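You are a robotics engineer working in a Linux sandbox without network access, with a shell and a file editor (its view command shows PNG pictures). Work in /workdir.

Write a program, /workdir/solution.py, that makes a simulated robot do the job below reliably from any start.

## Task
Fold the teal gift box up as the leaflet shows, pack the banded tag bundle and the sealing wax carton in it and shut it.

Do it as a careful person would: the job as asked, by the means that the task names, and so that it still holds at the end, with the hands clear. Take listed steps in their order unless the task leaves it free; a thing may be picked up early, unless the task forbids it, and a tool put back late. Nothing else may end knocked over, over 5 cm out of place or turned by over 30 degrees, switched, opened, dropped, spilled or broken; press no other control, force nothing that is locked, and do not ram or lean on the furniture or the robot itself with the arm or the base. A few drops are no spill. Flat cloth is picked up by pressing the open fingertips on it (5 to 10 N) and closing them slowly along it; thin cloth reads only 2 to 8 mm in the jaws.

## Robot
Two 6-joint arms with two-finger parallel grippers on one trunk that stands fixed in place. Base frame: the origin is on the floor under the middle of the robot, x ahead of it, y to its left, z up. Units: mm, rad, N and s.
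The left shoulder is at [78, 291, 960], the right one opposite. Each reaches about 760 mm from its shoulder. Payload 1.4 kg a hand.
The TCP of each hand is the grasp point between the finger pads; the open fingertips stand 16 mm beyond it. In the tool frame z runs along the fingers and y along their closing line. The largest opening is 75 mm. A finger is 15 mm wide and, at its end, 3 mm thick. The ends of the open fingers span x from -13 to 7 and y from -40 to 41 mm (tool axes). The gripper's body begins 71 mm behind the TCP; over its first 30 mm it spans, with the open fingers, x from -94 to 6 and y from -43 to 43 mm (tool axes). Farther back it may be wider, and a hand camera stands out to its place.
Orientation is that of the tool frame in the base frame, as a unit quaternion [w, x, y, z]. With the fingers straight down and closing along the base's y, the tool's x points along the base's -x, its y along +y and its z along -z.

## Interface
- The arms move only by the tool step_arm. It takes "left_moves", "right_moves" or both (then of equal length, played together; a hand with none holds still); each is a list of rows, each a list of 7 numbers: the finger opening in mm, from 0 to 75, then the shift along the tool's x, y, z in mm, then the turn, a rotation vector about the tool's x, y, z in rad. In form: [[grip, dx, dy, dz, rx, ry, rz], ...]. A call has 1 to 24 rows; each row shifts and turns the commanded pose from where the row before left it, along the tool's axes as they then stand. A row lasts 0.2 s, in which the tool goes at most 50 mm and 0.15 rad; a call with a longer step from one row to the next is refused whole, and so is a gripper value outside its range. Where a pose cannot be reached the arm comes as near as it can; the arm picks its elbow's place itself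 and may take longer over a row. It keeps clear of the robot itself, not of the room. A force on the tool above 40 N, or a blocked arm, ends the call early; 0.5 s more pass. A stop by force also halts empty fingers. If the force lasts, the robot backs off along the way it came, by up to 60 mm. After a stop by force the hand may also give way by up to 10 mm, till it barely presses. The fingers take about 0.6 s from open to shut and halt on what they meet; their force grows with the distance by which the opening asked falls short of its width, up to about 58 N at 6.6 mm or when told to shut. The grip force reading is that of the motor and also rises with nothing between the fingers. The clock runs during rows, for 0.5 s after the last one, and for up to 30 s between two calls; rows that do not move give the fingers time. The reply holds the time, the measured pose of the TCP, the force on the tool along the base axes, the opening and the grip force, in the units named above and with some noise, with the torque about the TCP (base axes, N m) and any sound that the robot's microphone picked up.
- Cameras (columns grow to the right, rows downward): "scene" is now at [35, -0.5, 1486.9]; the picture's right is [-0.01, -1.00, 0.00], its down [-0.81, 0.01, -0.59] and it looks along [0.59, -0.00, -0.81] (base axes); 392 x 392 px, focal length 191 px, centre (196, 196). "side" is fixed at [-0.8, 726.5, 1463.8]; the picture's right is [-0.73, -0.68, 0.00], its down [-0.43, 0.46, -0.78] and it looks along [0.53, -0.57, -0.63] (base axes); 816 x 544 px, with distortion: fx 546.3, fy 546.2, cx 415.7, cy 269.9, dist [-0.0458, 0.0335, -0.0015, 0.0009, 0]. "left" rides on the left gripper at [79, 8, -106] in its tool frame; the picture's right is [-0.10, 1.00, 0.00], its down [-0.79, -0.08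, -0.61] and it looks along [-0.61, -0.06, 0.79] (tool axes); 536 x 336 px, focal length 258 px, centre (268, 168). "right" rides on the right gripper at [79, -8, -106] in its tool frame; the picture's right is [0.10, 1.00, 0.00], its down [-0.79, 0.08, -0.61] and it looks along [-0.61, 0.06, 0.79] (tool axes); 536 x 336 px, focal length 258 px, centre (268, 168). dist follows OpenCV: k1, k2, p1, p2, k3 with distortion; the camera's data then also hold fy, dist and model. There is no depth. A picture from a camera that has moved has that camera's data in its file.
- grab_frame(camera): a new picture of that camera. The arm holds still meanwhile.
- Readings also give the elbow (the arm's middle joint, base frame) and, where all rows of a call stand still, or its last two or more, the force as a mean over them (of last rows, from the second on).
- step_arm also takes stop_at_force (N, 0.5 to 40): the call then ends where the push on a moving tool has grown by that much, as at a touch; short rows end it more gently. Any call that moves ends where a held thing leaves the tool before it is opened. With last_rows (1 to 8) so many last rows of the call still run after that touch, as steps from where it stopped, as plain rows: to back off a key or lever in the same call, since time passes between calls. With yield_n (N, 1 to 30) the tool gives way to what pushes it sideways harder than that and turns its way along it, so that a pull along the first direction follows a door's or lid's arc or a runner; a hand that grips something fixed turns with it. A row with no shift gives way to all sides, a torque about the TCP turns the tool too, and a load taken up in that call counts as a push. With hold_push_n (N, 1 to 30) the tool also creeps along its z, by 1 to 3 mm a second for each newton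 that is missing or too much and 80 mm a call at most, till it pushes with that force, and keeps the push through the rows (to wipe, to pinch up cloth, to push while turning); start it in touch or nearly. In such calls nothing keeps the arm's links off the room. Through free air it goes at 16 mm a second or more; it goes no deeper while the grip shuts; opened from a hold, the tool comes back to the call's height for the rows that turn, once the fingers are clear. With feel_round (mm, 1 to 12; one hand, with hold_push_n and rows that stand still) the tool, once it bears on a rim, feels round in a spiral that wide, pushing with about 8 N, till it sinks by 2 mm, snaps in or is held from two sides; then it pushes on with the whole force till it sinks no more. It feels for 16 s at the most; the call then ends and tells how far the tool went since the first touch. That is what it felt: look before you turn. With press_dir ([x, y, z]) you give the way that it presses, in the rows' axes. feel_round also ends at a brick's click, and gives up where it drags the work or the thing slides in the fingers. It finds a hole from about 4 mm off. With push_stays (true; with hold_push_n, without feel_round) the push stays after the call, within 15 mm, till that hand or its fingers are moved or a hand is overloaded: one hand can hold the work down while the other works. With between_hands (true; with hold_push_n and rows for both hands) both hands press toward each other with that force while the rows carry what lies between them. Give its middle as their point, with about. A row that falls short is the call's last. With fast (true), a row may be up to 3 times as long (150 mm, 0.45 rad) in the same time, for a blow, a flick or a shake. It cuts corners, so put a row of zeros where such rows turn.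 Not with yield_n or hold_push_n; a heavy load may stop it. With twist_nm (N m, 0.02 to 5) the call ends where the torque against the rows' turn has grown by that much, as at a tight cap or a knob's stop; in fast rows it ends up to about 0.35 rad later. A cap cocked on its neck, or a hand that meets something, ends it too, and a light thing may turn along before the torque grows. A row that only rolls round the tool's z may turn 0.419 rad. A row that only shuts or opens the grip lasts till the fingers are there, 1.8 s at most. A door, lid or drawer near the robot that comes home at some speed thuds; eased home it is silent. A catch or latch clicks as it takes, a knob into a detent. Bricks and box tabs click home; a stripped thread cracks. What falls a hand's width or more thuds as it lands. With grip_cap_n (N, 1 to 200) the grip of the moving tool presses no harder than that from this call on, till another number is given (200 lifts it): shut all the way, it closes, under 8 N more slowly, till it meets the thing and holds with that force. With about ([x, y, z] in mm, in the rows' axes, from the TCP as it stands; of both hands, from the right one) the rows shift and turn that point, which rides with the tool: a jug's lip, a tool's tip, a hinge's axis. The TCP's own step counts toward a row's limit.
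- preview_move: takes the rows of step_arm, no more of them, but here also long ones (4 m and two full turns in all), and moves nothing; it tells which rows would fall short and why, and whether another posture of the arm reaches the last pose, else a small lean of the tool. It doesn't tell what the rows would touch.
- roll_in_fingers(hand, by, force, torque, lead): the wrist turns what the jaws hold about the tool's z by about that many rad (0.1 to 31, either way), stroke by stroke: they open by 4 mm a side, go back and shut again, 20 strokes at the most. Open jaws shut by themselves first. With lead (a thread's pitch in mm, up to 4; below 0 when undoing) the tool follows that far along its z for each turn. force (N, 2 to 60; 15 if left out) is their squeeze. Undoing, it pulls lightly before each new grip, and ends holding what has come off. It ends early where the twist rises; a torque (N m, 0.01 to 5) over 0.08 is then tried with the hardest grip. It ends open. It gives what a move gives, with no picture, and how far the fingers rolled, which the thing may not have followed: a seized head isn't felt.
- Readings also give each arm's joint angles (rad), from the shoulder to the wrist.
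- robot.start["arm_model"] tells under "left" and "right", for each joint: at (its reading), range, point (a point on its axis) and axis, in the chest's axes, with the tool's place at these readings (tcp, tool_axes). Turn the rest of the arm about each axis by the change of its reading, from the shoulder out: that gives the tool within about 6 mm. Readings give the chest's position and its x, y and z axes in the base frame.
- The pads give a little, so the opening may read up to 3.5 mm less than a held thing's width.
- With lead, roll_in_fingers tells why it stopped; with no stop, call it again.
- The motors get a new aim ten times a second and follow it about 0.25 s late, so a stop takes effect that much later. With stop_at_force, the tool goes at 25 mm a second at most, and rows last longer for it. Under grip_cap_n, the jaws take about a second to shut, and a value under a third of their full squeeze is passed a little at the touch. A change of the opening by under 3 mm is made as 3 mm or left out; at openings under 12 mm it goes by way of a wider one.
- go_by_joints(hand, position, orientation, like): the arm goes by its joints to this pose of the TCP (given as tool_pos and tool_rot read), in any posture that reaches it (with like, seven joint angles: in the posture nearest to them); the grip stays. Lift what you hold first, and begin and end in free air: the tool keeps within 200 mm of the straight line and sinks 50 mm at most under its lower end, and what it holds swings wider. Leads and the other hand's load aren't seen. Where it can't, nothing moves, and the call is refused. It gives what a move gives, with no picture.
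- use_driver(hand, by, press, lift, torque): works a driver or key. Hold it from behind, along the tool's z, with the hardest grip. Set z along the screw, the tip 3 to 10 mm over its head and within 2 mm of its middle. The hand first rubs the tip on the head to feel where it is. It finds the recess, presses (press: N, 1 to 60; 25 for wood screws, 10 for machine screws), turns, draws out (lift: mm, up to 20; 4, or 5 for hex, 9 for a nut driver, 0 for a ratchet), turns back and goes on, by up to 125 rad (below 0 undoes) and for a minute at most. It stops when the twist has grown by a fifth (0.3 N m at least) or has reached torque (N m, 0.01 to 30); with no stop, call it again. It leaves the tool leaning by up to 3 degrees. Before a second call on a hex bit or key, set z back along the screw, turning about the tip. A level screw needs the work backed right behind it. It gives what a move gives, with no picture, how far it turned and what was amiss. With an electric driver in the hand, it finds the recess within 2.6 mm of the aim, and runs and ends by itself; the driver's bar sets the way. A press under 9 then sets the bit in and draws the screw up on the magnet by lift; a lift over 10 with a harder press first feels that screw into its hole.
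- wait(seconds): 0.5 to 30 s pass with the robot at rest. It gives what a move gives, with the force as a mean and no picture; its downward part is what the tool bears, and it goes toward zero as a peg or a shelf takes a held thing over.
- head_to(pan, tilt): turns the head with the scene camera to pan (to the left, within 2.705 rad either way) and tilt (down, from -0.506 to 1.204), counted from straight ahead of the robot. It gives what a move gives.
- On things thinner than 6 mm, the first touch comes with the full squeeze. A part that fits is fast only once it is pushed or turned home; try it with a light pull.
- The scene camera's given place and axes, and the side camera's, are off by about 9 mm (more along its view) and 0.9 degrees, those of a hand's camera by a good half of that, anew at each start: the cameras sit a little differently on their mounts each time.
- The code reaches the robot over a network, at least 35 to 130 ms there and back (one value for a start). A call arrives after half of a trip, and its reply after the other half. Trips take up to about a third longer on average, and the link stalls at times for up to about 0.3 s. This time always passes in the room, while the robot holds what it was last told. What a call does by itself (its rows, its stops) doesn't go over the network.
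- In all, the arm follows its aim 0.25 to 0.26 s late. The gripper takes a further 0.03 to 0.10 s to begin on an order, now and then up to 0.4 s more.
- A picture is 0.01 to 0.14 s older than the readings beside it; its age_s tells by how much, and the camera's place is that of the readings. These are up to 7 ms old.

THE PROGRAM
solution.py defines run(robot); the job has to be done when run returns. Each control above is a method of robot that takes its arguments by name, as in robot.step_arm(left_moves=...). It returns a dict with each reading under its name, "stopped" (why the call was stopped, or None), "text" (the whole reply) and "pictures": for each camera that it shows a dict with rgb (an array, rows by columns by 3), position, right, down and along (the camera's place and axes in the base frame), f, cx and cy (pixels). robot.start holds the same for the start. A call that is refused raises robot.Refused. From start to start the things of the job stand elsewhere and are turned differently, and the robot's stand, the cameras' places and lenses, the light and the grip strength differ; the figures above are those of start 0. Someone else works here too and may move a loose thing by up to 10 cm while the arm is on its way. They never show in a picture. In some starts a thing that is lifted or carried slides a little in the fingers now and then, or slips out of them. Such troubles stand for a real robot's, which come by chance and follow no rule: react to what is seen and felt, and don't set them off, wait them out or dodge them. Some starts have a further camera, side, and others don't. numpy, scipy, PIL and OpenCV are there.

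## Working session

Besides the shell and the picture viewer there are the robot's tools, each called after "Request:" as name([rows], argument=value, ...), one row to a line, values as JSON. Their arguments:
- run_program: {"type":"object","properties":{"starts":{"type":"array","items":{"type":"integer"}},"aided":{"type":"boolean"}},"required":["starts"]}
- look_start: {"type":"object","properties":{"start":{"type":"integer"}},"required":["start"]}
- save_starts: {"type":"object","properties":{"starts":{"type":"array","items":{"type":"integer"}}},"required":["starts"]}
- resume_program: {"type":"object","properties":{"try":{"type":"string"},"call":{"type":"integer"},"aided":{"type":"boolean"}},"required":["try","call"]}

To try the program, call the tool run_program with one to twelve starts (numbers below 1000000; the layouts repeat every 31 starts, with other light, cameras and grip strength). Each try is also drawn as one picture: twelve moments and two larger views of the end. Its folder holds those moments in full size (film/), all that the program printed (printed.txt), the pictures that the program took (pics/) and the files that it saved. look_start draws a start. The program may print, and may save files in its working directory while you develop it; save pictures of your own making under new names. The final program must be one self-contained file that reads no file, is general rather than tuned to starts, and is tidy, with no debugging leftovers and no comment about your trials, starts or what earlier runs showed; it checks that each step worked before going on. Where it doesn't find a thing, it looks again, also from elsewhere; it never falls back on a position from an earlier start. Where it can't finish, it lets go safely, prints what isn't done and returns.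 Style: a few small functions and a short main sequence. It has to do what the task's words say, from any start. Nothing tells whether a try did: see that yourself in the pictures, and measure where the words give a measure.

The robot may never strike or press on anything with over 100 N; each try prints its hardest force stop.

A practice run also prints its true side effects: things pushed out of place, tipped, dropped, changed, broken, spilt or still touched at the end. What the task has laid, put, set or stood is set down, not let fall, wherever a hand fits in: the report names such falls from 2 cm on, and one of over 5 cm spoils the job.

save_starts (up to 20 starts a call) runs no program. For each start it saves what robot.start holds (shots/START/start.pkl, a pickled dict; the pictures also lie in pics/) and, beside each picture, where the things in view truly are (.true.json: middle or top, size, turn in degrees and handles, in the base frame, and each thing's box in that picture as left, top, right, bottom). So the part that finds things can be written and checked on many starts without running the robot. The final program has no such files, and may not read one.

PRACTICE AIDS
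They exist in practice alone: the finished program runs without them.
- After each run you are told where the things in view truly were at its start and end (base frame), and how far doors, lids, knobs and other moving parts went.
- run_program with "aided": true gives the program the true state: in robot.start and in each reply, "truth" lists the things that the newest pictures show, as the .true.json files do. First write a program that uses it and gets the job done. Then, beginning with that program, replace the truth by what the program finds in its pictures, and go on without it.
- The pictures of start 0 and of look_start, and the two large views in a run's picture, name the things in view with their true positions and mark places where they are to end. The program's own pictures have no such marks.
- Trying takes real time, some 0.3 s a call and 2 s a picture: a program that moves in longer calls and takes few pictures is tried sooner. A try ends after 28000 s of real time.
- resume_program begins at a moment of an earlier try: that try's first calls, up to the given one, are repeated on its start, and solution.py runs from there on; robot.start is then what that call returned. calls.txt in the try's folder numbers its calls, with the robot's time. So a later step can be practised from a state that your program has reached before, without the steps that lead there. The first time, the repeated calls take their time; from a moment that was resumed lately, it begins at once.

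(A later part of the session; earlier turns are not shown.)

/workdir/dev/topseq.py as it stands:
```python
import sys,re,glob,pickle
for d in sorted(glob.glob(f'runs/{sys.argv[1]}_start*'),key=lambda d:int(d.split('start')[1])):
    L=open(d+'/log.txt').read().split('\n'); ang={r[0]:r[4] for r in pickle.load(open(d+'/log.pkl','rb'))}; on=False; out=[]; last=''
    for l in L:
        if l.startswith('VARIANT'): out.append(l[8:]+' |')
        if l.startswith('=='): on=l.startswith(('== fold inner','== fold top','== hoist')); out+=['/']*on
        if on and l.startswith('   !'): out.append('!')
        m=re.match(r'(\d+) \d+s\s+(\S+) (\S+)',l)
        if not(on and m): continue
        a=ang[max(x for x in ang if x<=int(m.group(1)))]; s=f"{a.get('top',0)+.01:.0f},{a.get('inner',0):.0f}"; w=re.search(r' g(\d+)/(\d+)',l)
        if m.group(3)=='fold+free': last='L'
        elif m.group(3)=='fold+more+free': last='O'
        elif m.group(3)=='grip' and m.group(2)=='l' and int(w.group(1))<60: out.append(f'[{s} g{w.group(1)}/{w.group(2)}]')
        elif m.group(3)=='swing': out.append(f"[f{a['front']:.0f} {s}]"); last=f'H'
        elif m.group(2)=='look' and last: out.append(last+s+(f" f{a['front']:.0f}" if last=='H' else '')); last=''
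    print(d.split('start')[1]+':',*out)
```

```bash
cd /workdir; cat src/d_move.py; cat dev/devrig.py; cat dev/ed.py
```

```text
# ---------------------------------------------------------------- moving

APART = 45          # mm that the arms keep between them


class Aim:
    """A point of the tool at a place, with the tool's axes, its opening and the force it pushes with.

    `pace` is in mm a row. `grip` is the opening to ask for where the jaws are to press on something.
    """

    def __init__(self, place, axes, opening, point=FINGERTIPS, push=(0, 0, 0), pace=40, grip=None):
        self.place, self.axes, self.opening, self.grip = vec(*place), axes, opening, grip
        self.point, self.push, self.pace = vec(*point), vec(*push), pace

    def tool(self):
        return pose(self.place - self.axes @ self.point, self.axes)

    def order(self):
        return self.opening if self.grip is None else self.grip

    def balls(self, coarse=False):
        return moved(self.tool(), hand_balls(round(self.opening), coarse))

    def but(self, **changes):
        return Aim(**{**vars(self), **changes})

    def shifted(self, *by):
        return self.but(place=self.place + by)

    def eased(self, *by):
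        """The same without a push, and perhaps shifted."""
        return self.but(place=self.place + (by or 0), push=(0, 0, 0), pace=30)

    def seen_from(self, frame):
        return self.but(place=apply(frame, self.place), axes=frame[:3, :3] @ self.axes, push=frame[:3, :3] @ self.push)


def still(aim, rows):
    """Keeps an aim up for some rows, stirring a little against the joints' friction."""
    return [aim.shifted(0, 0, .3 * (i % 2)) for i in range(rows)]


def landing(aim):
    """Comes down on a spot without a push, which would lead the soft arm astray in the air, and presses only then."""
    touch = aim.eased(0, 0, -3).but(pace=5)
    return [aim.eased(0, 0, 9), touch, touch.shifted(0, 0, -.3), aim.but(push=aim.push * min(1, 5 / norm(aim.push))), aim]


class Arm:
    """Turns wanted joint angles into rows, allowing for the joints' friction and give."""

    def __init__(self, hand):
        self.hand, self.slack, self.bias = hand, np.zeros(6), np.zeros(6)

    def read(self, reply):
        w, *axis = vec(*reply[self.hand + '_tool_rot'])
        turn = 2 * np.arctan2(norm(axis), w) * vec(*axis) / max(norm(axis), 1e-9)
        self.measured = pose(reply[self.hand + '_tool_pos'], rot(turn))
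        self.q, self.width = backward(self.hand, self.measured), reply[self.hand + '_gripper_width']

    def start_afresh(self, lost=True):
        """After a stop the robot's commanded pose is known only roughly, till the next rest in free air."""
        self.wanted, self.command, self.push, self.lost = self.q, self.measured, np.zeros(3), lost

    def bearable(self, q, point, push):
        """As much of a push as the arm can keep up between calls without counting as blocked."""
        lead = forward(self.hand, pushing(self.hand, q, point, push)) - forward(self.hand, q)
        return push * min(1, 82 / max(norm(lead[:3, 3]), 1))

    def command_for(self, q, point, push):
        self.slack = np.clip(self.slack + (q - self.wanted) / .002, -1, 1)
        self.wanted, self.push = q, push
        return forward(self.hand, pushing(self.hand, q, point, push) + STICTION * self.slack + self.bias)

    def rows_needed(self, command, speed):
        D = inv(self.command) @ command
        return int(max(norm(D[:3, 3]) / 49, norm(rotvec(D[:3, :3])) / .148) / speed) + 1

    def rows_to(self, command, count):
        rows = []
        for left in range(count, 0, -1):
            D = inv(self.command) @ command
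            row = np.r_[np.round(D[:3, 3] / left, 1), np.round(rotvec(D[:3, :3]) / left, 3)]
            self.command = self.command @ nudge(row)
            rows.append([float(self.opening), *map(float, row)])
        return rows


class Rig:
    """The robot, with what is known of it and of the box."""

    def __init__(self, robot):
        self.robot, self.arms, self.heard, self.table = robot, {h: Arm(h) for h in HANDS}, '', None
        pictures = robot.start['pictures']
        self.take(robot.start)
        for arm in self.arms.values():
            arm.start_afresh(False)
            arm.opening = 75
        self.given_mounts = {h: inv(self.arms[h].measured) @ camera_pose(pictures[h]) for h in HANDS}
        self.belief = Belief({h: find_mount(pictures[h], h) for h in HANDS})

    def take(self, reply):
        self.reply = reply
        for arm in self.arms.values():
            arm.read(reply)

    def tool(self, hand):
        return self.belief.tool(hand, self.arms[hand].q)

    def aimed(self, hand):
        return self.belief.tool(hand, self.arms[hand].wanted)

    def send(self, rows, options):
        """Runs rows; tells whether all were done."""
        total = len(next(iter(rows.values())))
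        for i in range(0, total, 24):
            self.take(self.robot.step_arm(**{h + '_moves': r[i:i + 24] for h, r in rows.items()}, **options))
            self.heard += str(self.reply.get('heard') or '')
            short = [h for h in rows if self.reply['stopped'] or any(key.startswith(h + ' hand') for key in self.reply)]
            if short:
                for h in short if i + 24 >= total else rows:
                    self.arms[h].start_afresh()
                return False
        return True

    def play(self, path, **options):
        """Runs a list of {hand: (joints, opening, point, push)}; tells whether all of it was done."""
        rows = {h: [] for h in path[0]}
        for i, moment in enumerate(path):
            pause, commands = i == len(path) - 1 or max(map(len, rows.values())) > 20, {}
            for h, (q, opening, point, push) in moment.items():
                arm = self.arms[h]
                arm.opening = np.clip(opening, 0, 75)
                commands[h] = arm.command_for(q, point, arm.bearable(q, point, push) if pause else push)
            count = max(self.arms[h].rows_needed(commands[h], 2 if options.get('fast') else 1) for h in rows)
            rows = {h: rows[h] + self.arms[h].rows_to(commands[h], count) for h in rows}
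            if pause:
                if not self.send(rows, options):
                    return False
                rows = {h: [] for h in rows}
        return True

    def go(self, ways, frame=None, **options):
        """Takes each hand straight through its list of aims, both in step. Aims are in the box's frame unless another is given."""
        frame = self.belief.box() if frame is None else frame
        now, path = {h: (self.aimed(h), self.arms[h].push) for h in ways}, []
        for aims in zip(*ways.values()):
            legs, count = {}, 1
            for h, aim in zip(ways, aims):
                aim, (T, push) = aim.seen_from(frame), now[h]
                start, turn = apply(T, aim.point), rotvec(aim.axes @ T[:3, :3].T)
                count = max(count, norm(aim.place - start) / aim.pace, norm(aim.tool()[:3, 3] - T[:3, 3]) / 40,
                            norm(turn) / min(.12, aim.pace / 250), norm(aim.push - push) / 6)
                legs[h], now[h] = (aim, start, T[:3, :3], turn, push), (aim.tool(), aim.push)
            for t in np.linspace(0, 1, int(np.ceil(count - 1e-3)) + 1)[1:]:
                path.append({h: (self.belief.joints(h, aim.but(place=start + t * (aim.place - start), axes=rot(t * turn) @ R).tool()),
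                                 aim.order(), aim.point, push + t * (aim.push - push))
                             for h, (aim, start, R, turn, push) in legs.items()})
        return self.play(path, **options)

    def outer_share(self, hand, aim):
        """What share of a downward push is borne by the finger that does not hold the aim's point."""
        across = turned(self.tool(hand), -2 * aim.point * (0, 1, 0)) / 1000
        force, torque = (vec(*self.reply[hand + key]) for key in ('_wrist_force', '_wrist_torque'))
        full = np.cross(across, (0, 0, max(force[2], 10)))
        return .5 + torque @ full / (full @ full)

    def off_aim(self, hand, aim):
        """By how much the hand's point lies beyond an aim, in the box's frame."""
        return apply(inv(self.belief.box()) @ self.tool(hand), aim.point) - aim.place

    def settle(self, hand):
        """Learns from a rest in free air by how much the arm misses its aim."""
        arm = self.arms[hand]
        if arm.lost or abs(arm.wanted - arm.q).max() > .025:
            arm.wanted, arm.command, arm.lost = arm.q, arm.measured @ inv(forward(hand, arm.wanted)) @ arm.command, False
        arm.bias = np.clip(arm.bias + .5 * (arm.wanted - arm.q), -.012, .012)

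    def reachable_above(self, hand, T, height):
        """Joint angles with the fingertips above those of T, leant outward as far as the wrist needs."""
        tips = apply(T, FINGERTIPS)
        tips[2] = max(tips[2], TABLE + height)
        out = tips - SHOULDER[hand]
        heading, best = np.degrees(np.arctan2(out[1], out[0])), None
        for lean in (*range(0, 61, 5), *range(-5, -31, -5)):
            q = self.belief.joints(hand, Aim(tips, leaning(lean, heading) @ T[:3, :3], 0).tool())
            if best is None or joint_room(q) > joint_room(best):
                best = q
            if joint_room(q) > .06:
                break
        return best

    def between(self, hand, start, goal):
        """Joint angles from one posture to another, never lower than the line between both ends."""
        ends = [apply(forward(hand, q), FINGERTIPS) for q in (start, goal)]
        way = []
        for t in np.linspace(0, 1, int(max(abs(goal - start).max() / .2, norm(ends[1] - ends[0]) / 50)) + 2)[1:]:
            q = start + t * (goal - start)
            T = forward(hand, q)
            sunk = (1 - t) * ends[0][2] + t * ends[1][2] - apply(T, FINGERTIPS)[2]
            higher = backward(hand, pose((0, 0, sunk)) @ T)
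            way.append(higher if sunk > 1 and joint_room(higher) > .02 else q)
        return way

    def commanded_balls(self, hand):
        arm = self.arms[hand]
        return arm_balls(hand, backward(hand, arm.command), arm.opening)

    def route(self, hand, goal, opening):
        """A way to those joint angles that keeps clear of the robot, the other arm and the box."""
        start, other = self.arms[hand].wanted, self.commanded_balls(OTHER[hand])
        frames, to_box, best = panel_frames(self.belief.angles()), inv(self.belief.box()), (-np.inf, None)

        def room(q):
            balls, own = arm_balls(hand, q, opening), moved(to_box @ self.belief.tool(hand, q), hand_balls(round(opening), True))
            return min(body_room(hand, balls), gap(balls, other) - APART, box_gap(own, frames) - 8)

        def aside(q, swing, up):
            return self.reachable_above(hand, pose((0, 0, up)) @ self.belief.tool(hand, q - vec(swing, 0, 0, 0, 0, 0)), 0)

        enough = min(room(start), room(goal), 0) - 1
        for swing, up in ((0, 0), (.25, 0), (0, 80), (.5, 40), (.25, 150), (.8, 100), (.5, 220)):
            stops = [start, aside(start, swing, up), aside(goal, swing, up), goal] if swing or up else [start, goal]
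            way = [q for a, b in zip(stops, stops[1:]) for q in self.between(hand, a, b)]
            least = min(map(room, way))
            if least > best[0] and min(map(joint_room, way)) > -.02:
                best = (least, way)
            if best[0] > enough:
                break
        return best[1] or [goal]

    def rise(self, hand, height):
        """Lifts a hand straight up if its fingertips are lower than that."""
        if apply(self.aimed(hand), FINGERTIPS)[2] < TABLE + height - 3:
            T = self.belief.tool(hand, self.reachable_above(hand, self.aimed(hand), height))
            self.go({hand: [Aim(apply(T, FINGERTIPS), T[:3, :3], self.arms[hand].opening)]}, pose())

    def travel(self, hand, aim, height=80, frame=None, gently=False):
        """Takes a hand over the top of the box to rest above an aim."""
        frame = self.belief.box() if frame is None else frame
        goal = self.reachable_above(hand, frame @ aim.tool(), height)
        self.belief.new_posture(hand)
        for _ in range(3):
            self.rise(hand, min(height, 80))
            way = self.route(hand, goal, aim.opening)
            if self.play([{hand: (q, aim.order(), FINGERTIPS, np.zeros(3))} for q in way + way[-1:]], fast=not gently):
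                return self.settle(hand)
            self.rise(hand, 130)
        raise Trouble(f'the {hand} arm cannot get through')

    def park(self, *hands):
        for h in hands:
            out = 50 if h == LEFT else -35
            aim = Aim(SHOULDER[h] + (290 * cos(out), 290 * sin(out), -20), hand_axes(90 + out, 20, out), 75)
            if norm(self.aimed(h)[:3, 3] - aim.tool()[:3, 3]) > 30:
                self.travel(h, aim, 190, pose())

    def picture(self, camera):
        picture = dict(self.robot.grab_frame(camera=camera)['pictures'][camera], name=camera)
        if camera in HANDS:
            picture['joints'] = backward(camera, camera_pose(picture) @ inv(self.given_mounts[camera]))
        picture['arms'] = {h: (arm.q, arm.width) for h, arm in self.arms.items()}
        return self.prepared(picture)

    def prepared(self, picture):
        """Adds to a picture how teal each pixel is, with nan where the robot's own arms may be."""
        hidden, to_camera = np.zeros(picture['rgb'].shape[:2], np.uint8), inv(self.belief.camera(picture))
        for h, (q, width) in picture['arms'].items():
            balls = moved(to_camera @ self.belief.tool(h, q) @ inv(forward(h, q)), arm_balls(h, q, width, False))
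            for ball in balls[balls[:, 2] > 50 + balls[:, 3]]:
                radius = (ball[3] + (1.5 if h == picture['name'] else 8)) * picture['f'] * norm(ball[:3]) / ball[2] ** 2
                cv2.circle(hidden, tuple(int(v) for v in project(picture, ball[:3])), int(radius) + 1, 1, -1)
        if picture['name'] in HANDS:
            hidden[int(project(picture, apply(inv(self.belief.mounts[picture['name']]), (8, 0, -63)))[1]):] = 1
        else:
            platform = apply(to_camera, [(x, y, 860) for x, y in ((160, 416), (160, -416), (0, -416), (0, 416))])
            cv2.fillConvexPoly(hidden, project(picture, platform).astype(np.int32), 1)
        picture['teal'], picture['blue'] = tealness(picture['rgb'])
        picture['teal'][hidden > 0] = np.nan
        return picture

    def look(self, camera, picture=None):
        """Updates the belief from one picture; tells whether the box was seen as believed."""
        return self.belief.see(picture or self.picture(camera), min(apply(self.tool(h), FINGERTIPS)[2] for h in HANDS) > TABLE + 45)

import os, pickle, time, traceback
def fmt(v,n=0): return '['+' '.join(f'{x:.{n}f}' for x in v)+']'
SHORT={'left side':'near','right side':'far','front wall':'front','wall top':'top','inner wall':'inner','back wall':'back','lid':'lid','lid flap':'flap',
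 'left front ear':'near front ear','right front ear':'far front ear','left back ear':'near back ear','right back ear':'far back ear','left lid wing':'near wing','right lid wing':'far wing'}
ABB={n:(''.join(w[0] for w in n.split()) if ' ' in n else n) for n in CREASES}
START=int(os.getcwd().split('start')[-1].split('_')[0]) if 'start' in os.getcwd() else -1
LINES=[]
def log(*a): LINES.append(' '.join(map(str,a))); open('log.txt','a').write(LINES[-1]+'\n')
def draw(belief,c,k=1):
    im=cv2.resize(c['rgb'][...,::-1],None,fx=k,fy=k,interpolation=cv2.INTER_CUBIC); T=inv(belief.camera(c))@belief.box()
    for n,F in panel_frames(belief.angles()).items():
        Q=apply(T@F,raised(PANELS[n][3]))
        for a,b in zip(Q,np.roll(Q,1,0)):
            if min(a[2],b[2])>10: cv2.line(im,*[tuple(int(v) for v in np.clip(((project(c,x)+.5)*k-.5)*16,-1e6,1e6)) for x in(a,b)],(0,0,255),1,cv2.LINE_AA,4)
    return im
class Spy:
    def __init__(s,robot): s.r=robot; s.n=0; s.truth={}; s.start=robot.start; s.Refused=robot.Refused; s.log=[]; s.fresh=set(); s.t=0; s.note(robot.start); s.shown={}
    def note(s,r):
        s.fresh=set()
        for t in r.get('truth') or []: n=t['name'].replace('teal gift box ',''); s.truth[SHORT.get(n,n)]=t; s.fresh.add(SHORT.get(n,n))
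        s.t=r.get('time',s.t)
    def __getattr__(s,name):
        def call(**kw):
            if s.t>LIMIT: raise TimeoutError
            r=getattr(s.r,name)(**kw); s.n+=1; s.note(r)
            s.log.append((s.n,name,kw,{k:v for k,v in r.items() if k not in('pictures','text','truth')},s.angles()))
            for k,v in r.items():
                if (k in('stopped','heard') or k.startswith(('left hand','right hand'))) and v: log(f'   !{s.n} {k[:22]}: {str(v)[:80]}')
            return r
        return call
    def angles(s): return {n:t['now'] for n,t in s.truth.items() if 'now' in t}
    def place(s): t=s.truth['teal gift box']; return vec(*t['centre'][:2],t['yaw'])
    def changes(s):
        new={n:a for n,a in s.angles().items() if abs(a-s.shown.get(n,0))>1.5}; s.shown.update(new); out=[f'{ABB[n]}={a:.0f}' for n,a in new.items()]
        for n,t in s.truth.items():
            if 'centre' in t and 'now' not in t and 'yaw' in t and n not in CREASES:
                p=vec(*t['centre'],t['yaw'])
                if n not in s.shown: s.shown[n]=p
                elif (abs(p-s.shown[n])>(3,3,30 if 'box' in n else 3,1.5)).any(): s.shown[n]=p; out.append(n.split()[-1]+fmt(p[[0,1,3]] if 'box' in n else p))
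        return ' '.join(out)
def say(g,*a): log(g.robot.n,f'{g.robot.t:.0f}s',*a,g.robot.changes())
def wrap(owner,name):
    def deco(f):
        old=owner[name] if isinstance(owner,dict) else getattr(owner,name); new=lambda *a,**k: f(old,*a,**k)
        owner.__setitem__(name,new) if isinstance(owner,dict) else setattr(owner,name,new)
    return deco
def mark(g,name=''):
    d=dict(rig={k:v for k,v in vars(g).items() if k not in('robot','arms','belief','table')},n=g.robot.n,truth=g.robot.truth,arms={h:vars(a) for h,a in g.arms.items()},belief=vars(g.belief),table=g.table and vars(g.table))
    pickle.dump(d,open(f'state{g.robot.n}.pkl','wb')); say(g,'MARK',name)
def revive(robot,state):
    d=pickle.load(open(state,'rb')); g=Rig.__new__(Rig); g.__dict__.update(d['rig']); g.robot=robot; robot.n=d['n']; robot.truth={**d['truth'],**robot.truth}
    g.arms={h:Arm(h) for h in HANDS}; g.belief=Belief(d['belief']['mounts']); g.belief.__dict__.update(d['belief']); g.table=Table.__new__(Table); g.table.__dict__.update(d['table'])
    for h in HANDS: g.arms[h].__dict__.update(d['arms'][h])
    return g
FITS=[]; SNAP=True; LIMIT=900
def snap(g,name):
    cam='side' if 'side' in g.robot.start['pictures'] else 'scene'
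    p=g.robot.grab_frame(camera=cam)['pictures'][cam]
    if 'rgb' not in p or 'position' not in p: return
    c=apply(inv(camera_pose(p)),apply(g.belief.box(),(0,20,30))); x,y=project(p,c); k=p['f']/c[2]; s=420/(460*k)
    cv2.imwrite(f'd{g.robot.n:03d}_{name}.jpg',cv2.warpAffine(p['rgb'][...,::-1],np.array([[s,0,210-s*x],[0,s,170-s*y]]),(420,320),flags=cv2.INTER_CUBIC))
@wrap(Fit,'solve')
def _(old,s):
    r=old(s); FITS.append(s.agreement(r[0])); return r
@wrap(Fit,'surprises')
def _(old,s,z,*a):
    r=old(s,z,*a)
    if r: log('   SURPRISE',{ABB[k]:v for k,v in r.items()})
    return r
@wrap(Rig,'look')
def _(old,g,camera,picture=None):
    picture=picture or g.picture(camera); b=g.belief
    pickle.dump(dict(picture={k:v for k,v in picture.items() if k not in('teal','blue')},belief=vars(b),truth=g.robot.truth,fresh=g.robot.fresh),open(f'look{g.robot.n:03d}.pkl','wb'))
    tip=lambda: apply(inv(b.box())@g.tool(camera),FINGERTIPS) if camera in HANDS else b.place.copy()
    before=tip(); ok=old(g,camera,picture); t=g.robot.angles(); a=b.angles()
    wrong=' '.join(f'{ABB[n]}:{a[n]:.0f}/{t[n]:.0f}' for n in t if abs(a[n]-t[n])>4 and n in g.robot.fresh)
    e=b.place-g.robot.place() if 'teal gift box' in g.robot.fresh else np.zeros(3)
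    say(g,f'look {camera[0]} {FITS[-1][0]:.0f}/{FITS[-1][1]}{"" if ok else " BAD"} d{fmt(tip()-before)}',('E'+fmt(e))*int((abs(e)>(5,5,2)).any()),wrong and 'W '+wrong,'|')
    cv2.imwrite(f'fit{g.robot.n:03d}.jpg',draw(b,picture)); return ok
@wrap(Move,'do')
def _(old,m,*stages,**kw):
    r=old(m,*stages,**kw); g=m.rig; h=m.hand
    if SNAP and stages[-1] not in('above','free','grip','land','level','last','near','out',0,2,4) and m.build.__qualname__[:5] not in('press','pinch','fold_'): snap(g,h[0]+'_'+str(stages[-1]))
    if stages[-1] not in('above','free') or len(stages)>1:
        held=m.holder and hasattr(m.holder,'landed') and kw.get('brace')
        say(g,' ',h[0],'+'.join(map(str,stages)),f'e{fmt(g.off_aim(h,m.aims[stages[-1]][-1]))} g{g.arms[h].width:.0f}/{g.reply[h+"_gripper_force"]:.0f}',
            f'o{g.outer_share(h,m.aims["level"][0]):.2f}' if stages[-1] in('land','level') and 'level' in m.aims else f'F{norm(m.aims["last"][-1].push):.1f}' if stages[-1]=='last' else '',
            'h'+fmt(g.off_aim(m.holder.hand,m.holder.aims['hold'][-1])-m.holder.landed) if held else '')
    return r
@wrap(Move,'settle_on')
def _(old,m,n):
    old(m,n); log('  >',m.build.__qualname__.split('.')[0],m.hand[0],*[f'{k[:2]}{v}' for k,v in m.option.items()],f's{m.scores(m.rig.belief.place[None])[0,n]:.2f} c{m.costs[n]:.2f} pair{getattr(m,"score",0):.2f}')
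@wrap(globals(),'shift_box')
def _(old,g,mover,goal):
    say(g,'SHIFT',fmt(g.belief.place),'->',fmt(goal)); old(g,mover,goal)
@wrap(Item,'locate')
def _(old,s,g,picture,middle,reach,*a):
    r=old(s,g,picture,middle,reach,*a)
    if reach[2]<90:
        t=g.robot.truth.get(s.name); say(g,'locate',s.name.split()[-1],picture['name'][0],f'{r[0]:.2f}',fmt(r[1]),t and 'true'+fmt([*t['centre'],t['yaw']]))
        pickle.dump(dict(picture={k:v for k,v in picture.items() if k not in('teal','blue')},belief=vars(g.belief),truth=g.robot.truth,args=(s.name,middle,reach,*a)),open(f'item{g.robot.n:03d}.pkl','wb'))
    return r
@wrap(Rig,'play')
def _(old,g,path,**kw):
    for h in path[0]:
        m=min(joint_room(p[h][0]) for p in path)
        if m<-.005: log('   UNREACHABLE',h,round(m,2),fmt(min((p[h][0] for p in path),key=joint_room),2))
    return old(g,path,**kw)
for _n in ('survey','fold','hoist_front','fold_ears','raise_front','set_upright','roll_over','lock_front','pack','lift_lid','lower_lid','shut'):
    @wrap(globals(),_n)
    def _(old,g,*a,_n=_n,**k):
        log('==',_n,*[x for x in a if isinstance(x,str)]); r=old(g,*a,**k); mark(g,_n); return r
STATE=None; STATES={}
def plan(): return [survey,fold_sides,fold_front,fold_lid,pack_box,shut_box]
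def run(robot):
    global STATE
    STATE=STATE or (robot.start['time']>1 and STATES[START]); t=time.time(); robot=Spy(robot); g=revive(robot,STATE) if STATE else Rig(robot)
    try:
        for step in plan():
            try: step(g)
            except Trouble as e: say(g,'TROUBLE',e); print('TROUBLE',e); withdraw(g); break
        else: STATE or withdraw(g)
    except Exception: log(traceback.format_exc()); print(LINES[-1][-300:])
    finally: pickle.dump(robot.log,open('log.pkl','wb')); print('real',round(time.time()-t),'sim',round(robot.t))
def edit(p,*pairs):
    p='/workdir/src/'+p; s=open(p).read()
    for a,b in pairs:
        if isinstance(a,tuple):
            i=s.index(a[0]); j=s.index(a[1],i) if a[1] else len(s); s=s[:i]+b+s[j:]
        else:
            assert s.count(a)==1,(a,s.count(a)); s=s.replace(a,b)
    open(p,'w').write(s)
```

```bash
cd /workdir; cat src/b_box.py; grep -n "def hand_axes" -A8 src/a_geo.py; grep -n "FINGERTIPS\|^TIP\|TIP =" src/a_geo.py; cat dev/fake.py
```

```text
# ---------------------------------------------------------------- the blank

HALF = 1.4          # half the card's thickness
SET = .55           # the share of a fold that a crease keeps


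def mirrored(outline):
    return [(-u, v) for u, v in outline][::-1]


def make_panels():
    """For each panel: its parent, a point of its crease, the crease's direction and its outline, all lying flat."""
    def both(half):
        return half + mirrored(half)
    panels = {'base': (None, None, None, both([(94, -86.6), (94, 86.6)])),
              'front': ('base', (0, -86.6), (-1, 0), both([(95, -137.6), (95, -86.6)])),
              'top': ('front', (0, -137.6), (-1, 0), both([(91.5, -144.3), (91.5, -137.6)])),
              'inner': ('top', (0, -144.3), (-1, 0), both([(88, -192), (91, -144.3)])),
              'back': ('base', (0, 86.6), (1, 0), both([(94, 86.6), (94, 137.6)])),
              'lid': ('back', (0, 137.6), (1, 0), both([(89.6, 137.6), (89.6, 300.6)])),
              'flap': ('lid', (0, 300.6), (1, 0), both([(85, 300.6), (73, 343)]))}
    ear = [(98, 83.3), (143.3, 83.3), (143.3, 121), (133.5, 141.3), (98, 141.3)]
    wing = [(89.6, 144), (101, 148), (113, 159), (124, 175), (132.5, 192), (132.5, 277), (89.6, 294)]
    for side, s, put in (('far', 1, list), ('near', -1, mirrored)):
        panels[side] = ('base', (94 * s, 0), (0, -s), put([(94, -83.3), (145.2, -83.3), (145.2, 83.3), (94, 83.3)]))
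        panels[side + ' front ear'] = (side, (0, -83.3), (-1, 0), put([(u, -v) for u, v in ear][::-1]))
        panels[side + ' back ear'] = (side, (0, 83.3), (1, 0), put(ear))
        panels[side + ' wing'] = ('lid', (89.6 * s, 0), (0, -s), put(wing))
        panels[side + ' tab'] = ('inner', (0, -192), (-1, 0), put([(35, -195), (66, -195), (67.5, -192), (33.5, -192)]))
    return panels


PANELS = make_panels()
CREASES = [name for name in PANELS if name != 'base' and 'tab' not in name]


def panel_frames(angles):
    """For each panel the pose that takes its flat outline (at z = 0) to its place in the box's frame."""
    frames = {'base': pose((0, 0, HALF))}
    for name, (parent, point, axis, _) in PANELS.items():
        if parent:
            R, p = rot(np.radians(angles.get(name, 0)) * vec(*axis, 0)), vec(*point, 0)
            frames[name] = frames[parent] @ pose(p - R @ p, R)
    return frames


def lineage(name):
    return [] if name == 'base' else [name] + lineage(PANELS[name][0])


def raised(points, z=0.):
    return np.c_[np.asarray(points, float)[:, :2], np.full(len(points), z)]


def edge_lines(outline):
    corners = np.array(outline, float)
    runs = np.roll(corners, -1, 0) - corners
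    normals = np.c_[runs[:, 1], -runs[:, 0]] / norm(runs, axis=1)[:, None]
    return normals.T, (corners * normals).sum(1)


EDGES = {name: edge_lines(panel[3]) for name, panel in PANELS.items()}


def rim_samples(outline, step=5):
    """Points (u, v) along an outline, each with the outline's direction there and whether the card is cut there."""
    corners, samples = np.array(outline, float), []
    for a, b in zip(corners, np.roll(corners, -1, 0)):
        n, run = int(round(norm(b - a) / step)), (b - a) / norm(b - a)
        for point in a + (b - a) * (np.arange(n)[:, None] + .5) / n:
            beside = point + (run[1], -run[0])
            samples.append((*point, *run, not any((beside @ normals < levels).all() for normals, levels in EDGES.values())))
    return np.array(samples)


RIMS = {name: rim_samples(panel[3]) for name, panel in PANELS.items()}


def panel_gap(balls, frames, name):
    """The distance between some balls and a panel, in the box's frame."""
    local, (normals, levels) = (balls[..., :3] - frames[name][:3, 3]) @ frames[name][:3, :3], EDGES[name]
    beside = np.maximum((local[..., :2] @ normals - levels).max(-1), 0)
    return (np.hypot(beside, np.maximum(abs(local[..., 2]) - HALF, 0)) - balls[..., 3]).min(-1)


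def box_gap(balls, frames, skip=()):
    return np.min([panel_gap(balls, frames, name) for name in ('base', *CREASES) if name not in skip], 0)
80:def hand_axes(closing, lean=0, toward=0, pitch=0):
81-    """Fingers down with the tool's y along the heading `closing`, pitched about that line, then leant."""
82-    down = rot((0, 0, np.radians(closing - 90))) @ np.diag([-1., 1, -1])
83-    return leaning(lean, toward) @ down @ rot((0, np.radians(pitch), 0))
84-
85-
86-# ---------------------------------------------------------------- the arms
87-
88-TIP = 16.
88:TIP = 16.
89:FINGERTIPS = (0, 0, TIP)
"""A kinematic stand-in for the robot: checks that a script runs and stays in reach."""
import sys,pickle,os,json,glob
K=int(sys.argv[1]); os.makedirs(f'/tmp/fake_start{K}',exist_ok=True); os.chdir(f'/tmp/fake_start{K}'); open('log.txt','w')
src=open('/workdir/solution.py').read(); exec(compile(src,'/workdir/solution.py','exec'))
from scipy.spatial.transform import Rotation
TV,PLACE0,THINGS=pickle.load(open('/workdir/v/tables.pkl','rb'))[K%31]
class Fake:
    class Refused(Exception): pass
    def __init__(s,start):
        s.start=dict(pickle.load(open(f'/workdir/shots/{start}/start.pkl','rb')))
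        s.T={h:pose(s.start[h+'_tool_pos'],Rotation.from_quat(np.roll(s.start[h+'_tool_rot'],-1)).as_matrix()) for h in HANDS}; s.w={h:75 for h in HANDS}; s.t=0; s.cap=200; s.item=0
    def reply(s):
        r={'stopped':None,'time':s.t}
        for h in HANDS: r.update({h+'_tool_pos':s.T[h][:3,3],h+'_tool_rot':np.roll(Rotation.from_matrix(s.T[h][:3,:3]).as_quat(),1),h+'_gripper_width':s.w[h] or (45 if s.cap==11 else 7),h+'_wrist_force':[0,0,0],h+'_gripper_force':0})
        return r
    def step_arm(s,**kw):
        s.cap=kw.get('grip_cap_n',s.cap); json.dumps(kw)
        for h in HANDS:
            assert len(kw.get(h+'_moves',[]))<=24
            for row in kw.get(h+'_moves',[]):
                k=3 if kw.get('fast') else 1
                assert norm(row[1:4])<=50*k and norm(row[4:])<=.15*k and 0<=row[0]<=75,row
                s.T[h]=s.T[h]@nudge(vec(*row[1:])); s.w[h]=row[0]
        s.t+=.6+.2*max(len(kw.get(h+'_moves',[])) for h in HANDS)
        G=gap(*[arm_balls(h,backward(h,s.T[h]),s.w[h]) for h in HANDS])
        if G<40: log('   GAP',round(G))
        return s.reply()
    def wait(s,seconds): s.t+=seconds; return s.reply()
    def head_to(s,**k): return s.reply()
    def grab_frame(s,camera): return {'pictures':s.start['pictures']}
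SNAP=False; LIMIT=5000
Rig.look=lambda s,c,p=None: True
Rig.picture=lambda s,c: None
Rig.touched=lambda *a: None
Rig.off_aim=lambda *a: np.zeros(3)
def find_box(rig,*a): rig.belief.assume(60,PLACE0,(1,1,1)); rig.heard='click'; return True
Table.__init__=lambda s,*a: s.__dict__.update(TV)
Rig.outer_share=lambda *a: .2
def spot_items(rig,p,items,packed):
    for i in items:
        if i.place is None: i.place=vec(*THINGS[i.name]['centre'][:2],THINGS[i.name]['yaw'])
    return True
Item.locate=lambda s,rig,p,m,*a: (1,vec(*m))
@wrap(globals(),'draw_nearer')
def _(old,g,item): old(g,item); d=SHOULDER[RIGHT][:2]-item.place[:2]; item.place[:2]+=60*d/norm(d); log('DRAWN')
@wrap(globals(),'click_move')
def _(old,g,*a): g.heard='click, click'; return old(g,*a)
@wrap(globals(),'shift_box')
def _(old,g,m,goal): old(g,m,goal); g.belief.place[:]=goal
@wrap(Belief,'expect')
def _(old,b,n,a,s): old(b,n,{('front',42):50,('lid',78):90,('back',85):88}.get((n,a),a+3*(a>80 and n.endswith(' ear'))),s)
f=Fake(K%31)
if STATE:
    d=pickle.load(open(STATE,'rb')); f.T={h:d['arms'][h]['command'] for h in HANDS}
run(f)
```

```bash
cd /workdir; diff <(sed -n '/^def lift_aims/,/^def overfold/p;/^def level/,/^EARS/p' old/src_059/g_fold.py) <(sed -n '/^def lift_aims/,/^def overfold/p;/^def level/,/^EARS/p' src/g_fold.py); python3 dev/foldseq.py 061 | cut -c1-260; python3 dev/topseq.py 061 | cut -c1-260
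```

```text
4c4
<     inset = min((67 if angle < 12 else 69) - edge, most)
---
>     inset, dip = (min(67 - edge, most), dip) if angle < 12 else (min(69 - edge, 30), min(angle / 4 - 3, 3))
11c11
<                 grip=still(pinned(dip + 1.2 * (angle > 12), 25), 6),
---
>                 grip=still(pinned(dip, 25), 6),
27a28,46
> def lift(move, before, misses):
>     """Clamps a panel that is still low and tips it up; tells whether the stroke was completed."""
>     if before < 12:
>         level(move, DIP - misses % 3)
>     squeeze = min(15 + 1.5 * misses, 19) if before < 28 else 26
>     move.do('grip', grip_cap_n=min(squeeze - 2, 20))
>     return move.do('fold', 'free', grip_cap_n=squeeze)
> 
> 
> def scrape(move):
>     """Scrapes only once the jaws have closed up to the foot of the wall."""
>     for _ in range(3):
>         move.do('grip', grip_cap_n=20)
>         if move.rig.arms[move.hand].width < move.aims['grip'][-1].opening + 6:
>             break
>         move.aims['grip'] = move.aims['grip'][4:]
>     return move.do('fold', 'free', grip_cap_n=28)
> 
> 
30c49
<     goal, enough = FOLDS[name][3:]
---
>     origin, _, _, goal, enough = FOLDS[name]
32c51
<     for cycle in range(12):
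---
>     for cycle in range(14):
41,45c60
<             if before < 28:
<                 level(move, DIP - misses % 3)
<             squeeze = min(15 + 1.5 * misses, 19) if before < 28 or name == 'inner' else 26
<             move.do('grip', grip_cap_n=squeeze - 2)
<             done = move.do('fold', 'free', grip_cap_n=squeeze)
---
>             done = scrape(move) if name == 'top' else lift(move, before, misses)
52a68,70
>         if name not in PAIR and rig.belief.doubt(name) > 3.4:
>             rig.belief.loosen([name], 12)
>             view_move(rig, move.hand, *origin, 115, 0).begin()
56,70d73
< 
< 
< def fold_top(rig, wishes=list):
<     """Of two creases so close together, the first to give would take all of a slow fold.
<     So the outer one is broken with the strip between them pinned down, and the other by a brisk fold."""
<     fold(rig, 'inner', wishes)
<     move = fold_move(rig, 'inner', True)
<     make_room(rig, [move], wishes, .02)
<     move.begin()
<     if move.do('above', 'land', grip_cap_n=200):
<         move.do('fold', 'more', grip_cap_n=SNAP_CAP)
<     move.let_go()
<     expect_bent(rig, 'top', 68, 15)
<     sight(rig, move.hand, 7, 2.5)
<     fold(rig, 'top', wishes)
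1: /near L14(l15) L22(l15) > L26(l15) L29(l15) > L31(p-10l8) L31(l15) ! L31(l15) ! L29(l15) L31(l15) L31(l15) L31(l15) L31(l15) L31(p-10l15) L31(p-10l15)
6: /far L21 L35 ! L42 > O68 O80 /near > L24 L38 ! O39 ! O39 O59 O76 /far >
7: /far L13 L22 L27 > L31 L52 O72 O80 /near > L20 L28 L35 L58 O76 O80 /far O82 > /flap L28 L48 O58 /far_wing L5 L23 L33 L50 O82 O94 v /near_wing L28 L47 O84 O97 /far_wing /flap O59 /far_wing /near_wing /far_wing
8: /far L10 L24 L30 L38 O56 > > > O76 O81 /near > L24 L36 L53 O75 O81 /far >
10: /far L11 L26 L30 L38 O62 O77 O81 /near > L17 L29 ! L29 L38 O61 O75 O80 /far >
11: /near L14(l15) L22(l15) L26(l15) L29(l15) L29(l15) L29(p10l15) > L29(l15) L29(l15) L29(l15) L29(l15) > L29(l15) L29(l15) L29(l15) > L29(l15)
12: /far ! L12 L26 L34 L60 O77 O81 /near > L24 L36 L61 O77 O82 /far > /flap L29 L35 L50 O62 /far_wing L8 L34 L39 O69 O94(p10) v /near_wing > L7(l8) L29(l8) L30(l8) L32(l8) L34(l8) L36(l8) L58(l8) O92 /far_wing /flap O67 /far_wing /near_wing /far_wing
17: /near > > L19(l8) L30(l8) ! L30(l15) > L31(l8) L33(l8) L36(l8) > L55(l8) O76 /far L20 L33 L54 O77 O82 /near O81 >
21: /far L7 L24 L32 > L51 O75 O80 /near > L22 ! L35 L57(l8) O75 O81 /far >
23: /near > L26(l8) L35(l8) L50(l15) > > O76(p-20) > O82 /far L21 L35 L59 O76 O81 /near
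27: /near > L13(l15) L20(l15) L24(l15) L26(l15) L28(l15) L29(p10l15) L29(p10l15) L30(p10l15) L30(p10l15) > L31(l15) > L32(l15) L45(p10l15) > ! O45 O66
30: /far L18 L28 ! L38 O57 O73 O80 /near > L24 L36 L60 O76 O81 /far >
1: / [0,-0 g55/8] L1,16 L2,31
6: / [0,-0 g52/15] L1,16 L1,31 [6,52 g56/3] L1,38 / [9,77 g30/1] ! L22,40 [32,55 g36/0] L34,40 [40,47 g36/0] L35,40 [41,47 g36/0] L42,40 / [42,40 g2/33] [f37 29,18] H35,33 f16 / [f43 24,15] H33,30 f20
7: / [0,0 g52/13] L1,14 L1,24 L0,30 [0,36 g57/6] L0,31 / [13,72 g34/1] L41,37 [53,42 g38/7] L49,37 / [49,37 g2/35] [f40 29,14] H37,27 f18
8: / [0,-0 g53/15] L1,17 L2,30 L1,30 / [0,37 g50/11] [-0,37 g42/18] [-0,36 g42/17] ! L1,57 [7,86 g36/4] L3,70 [4,82 g37/0] L2,72 [5,86 g35/1] L2,74 [5,85 g35/0] L3,74 / [f38 1,44] H1,66 f16
10: / [0,-0 g54/15] L2,14 L2,28 L1,28 [1,32 g55/9] L1,28 / [11,59 g42/2] [11,80 g25/1] L15,48 [21,68 g36/0] L16,51 [22,68 g36/2] L17,52 [23,69 g36/3] L17,53 [22,67 g37/0] L17,53 [22,67 g36/0] L17,54 [23,68 g35/2] L17,54 [25,69 g36/7] L18,54 [21,66 g37/0] L18,5
11: / [0,0 g52/9] L1,16 L1,28 [0,31 g55/9] L0,28 [0,31 g59/10] L0,29 L1,29
12: / [0,0 g52/8] L1,15 L1,30 [6,49 g57/4] L1,37 / [11,79 g30/1] L23,42 [33,59 g36/3] L33,42 [42,51 g37/3] L42,43 / [42,43 g2/35] [f43 23,16] H32,30 f19
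17: / [0,-0 g53/9] L1,16 L1,31 [0,38 g55/6] L1,32 / [9,62 g39/1] [9,76 g27/0] L17,47 [23,65 g36/0] L29,47 [33,55 g36/0] L37,47 / [f39 24,19] H28,35 f18
21: / [0,0 g50/15] L-0,17 L1,28 [0,32 g55/9] L1,29 L1,30 / [11,65 g40/2] [8,85 g26/4] L14,54 [18,70 g37/0] L14,54 [19,73 g36/3] L22,54 [25,63 g35/0] L29,54 / [f42 19,21] H23,40 f19
23: / [0,-0 g54/13] L3,14 L3,29 [2,34 g58/8] L2,30
27: / [0,0 g51/12] L0,16 L1,28 [0,31 g54/6] L0,28 [0,31 g55/7] L0,28 [0,31 g55/9] L0,29
30: / [0,-0 g53/14] L1,15 L1,29 [0,34 g59/8] L0,30 L0,30 / ! [5,44 g39/1] [2,62 g26/0] L1,56 [8,85 g38/9] L2,62 [2,62 g2/33] [7,88 g38/11] L1,72 [5,88 g38/7] L2,72 [6,88 g38/8] L2,72 [5,88 g35/2] L2,72 [5,89 g37/9] L2,73 / [f44 1,37] H1,62 f20
```

```bash
cd /workdir; cat runs/063_start17/log.txt | cut -c1-200; grep -n "roll_move\|pinch_move" runs/06[12]_start17/log.txt | tail -5
```

```text
295 595s lean             t67.0 i112.9 f90.1 n88 r88 w10.4/7 [-1 26 -5 3] F [5 11 0] True
      inner [-3 -83 21] outer [3 -93 26] v -80 near=88 nfe=90 nbe=88 front=90 top=67 inner=113 far=88 ffe=90 fbe=88
297 597s open             t66.2 i113.6 f90.1 n88 r88 w68.8/4 [-35 27 -6 4] F [3 11 -3] True
      inner [-2 -88 19] outer [3 -156 31] v -80 box[431 100 16]
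299 599s half             t66.2 i113.6 f90.1 n88 r88 w68.8/2 [-20 39 -6 19] F [-5 2 -1] True
      inner [-5 -89 20] outer [39 -129 56] v -80 
301 602s turn83           t66.2 i113.6 f90.1 n88 r89 w68.0/0 [3 41 -6 24] F [2 10 0] True
      inner [-4 -88 21] outer [52 -86 60] v -80 
303 605s press83          t72.5 i107.7 f90.2 n88 r88 w68.8/4 [3 32 -6 21] F [-4 -2 12] True
      inner [-8 -87 12] outer [48 -86 52] v -80 top=72 inner=108
305 606s up               t72.1 i108.0 f89.9 n88 r89 w68.0/1 [2 37 -7 24] F [-0 9 -5] True
      inner [-4 -89 18] outer [51 -87 58] v -80 
307 608s turn76           t71.9 i108.2 f89.9 n88 r89 w68.0/1 [-2 38 -6 24] F [3 12 -4] True
      inner [-4 -89 18] outer [51 -95 58] v -80 
309 611s press76          t71.7 i108.4 f89.9 n88 r88 w68.8/5 [-2 31 -6 21] F [-5 -1 14] True
      inner [-8 -88 10] outer [48 -97 50] v -80 
311 612s up               t71.6 i108.5 f89.9 n88 r89 w68.4/2 [-5 37 -6 24] F [-3 6 -4] True
      inner [-4 -91 16] outer [51 -99 57] v -80 box[431 96 16]
313 614s turn90           t70.7 i109.3 f89.9 n88 r90 w68.0/0 [5 37 -6 22] F [-2 5 0] True
      inner [-6 -90 19] outer [50 -80 57] v -80 top=71 inner=109 far=90
   !315 heard: click, click
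315 617s press90          t80.1 i100.3 f89.9 n89 r89 w68.8/2 [6 29 -6 18] F [-3 -1 12] True
      inner [-11 -89 10] outer [46 -79 49] v -80 top=80 inner=100 far=89
runs/061_start17/log.txt:411:  > pinch_move l si-1 al40 pi30 fl1 ti0 s0.07 c0.06 pair0.00
runs/061_start17/log.txt:428:  > roll_move r al0 pi-30 fl0 s0.06 c0.06 pair0.03
runs/061_start17/log.txt:429:  > pinch_move l si1 al40 pi-30 fl0 ti0 s0.07 c0.06 pair0.00
runs/062_start17/log.txt:1:  > roll_move r al0 pi-30 fl0 s0.05 c0.06 pair0.03
runs/062_start17/log.txt:2:  > pinch_move l si1 al40 pi-30 fl0 ti0 s0.06 c0.06 pair0.00
```

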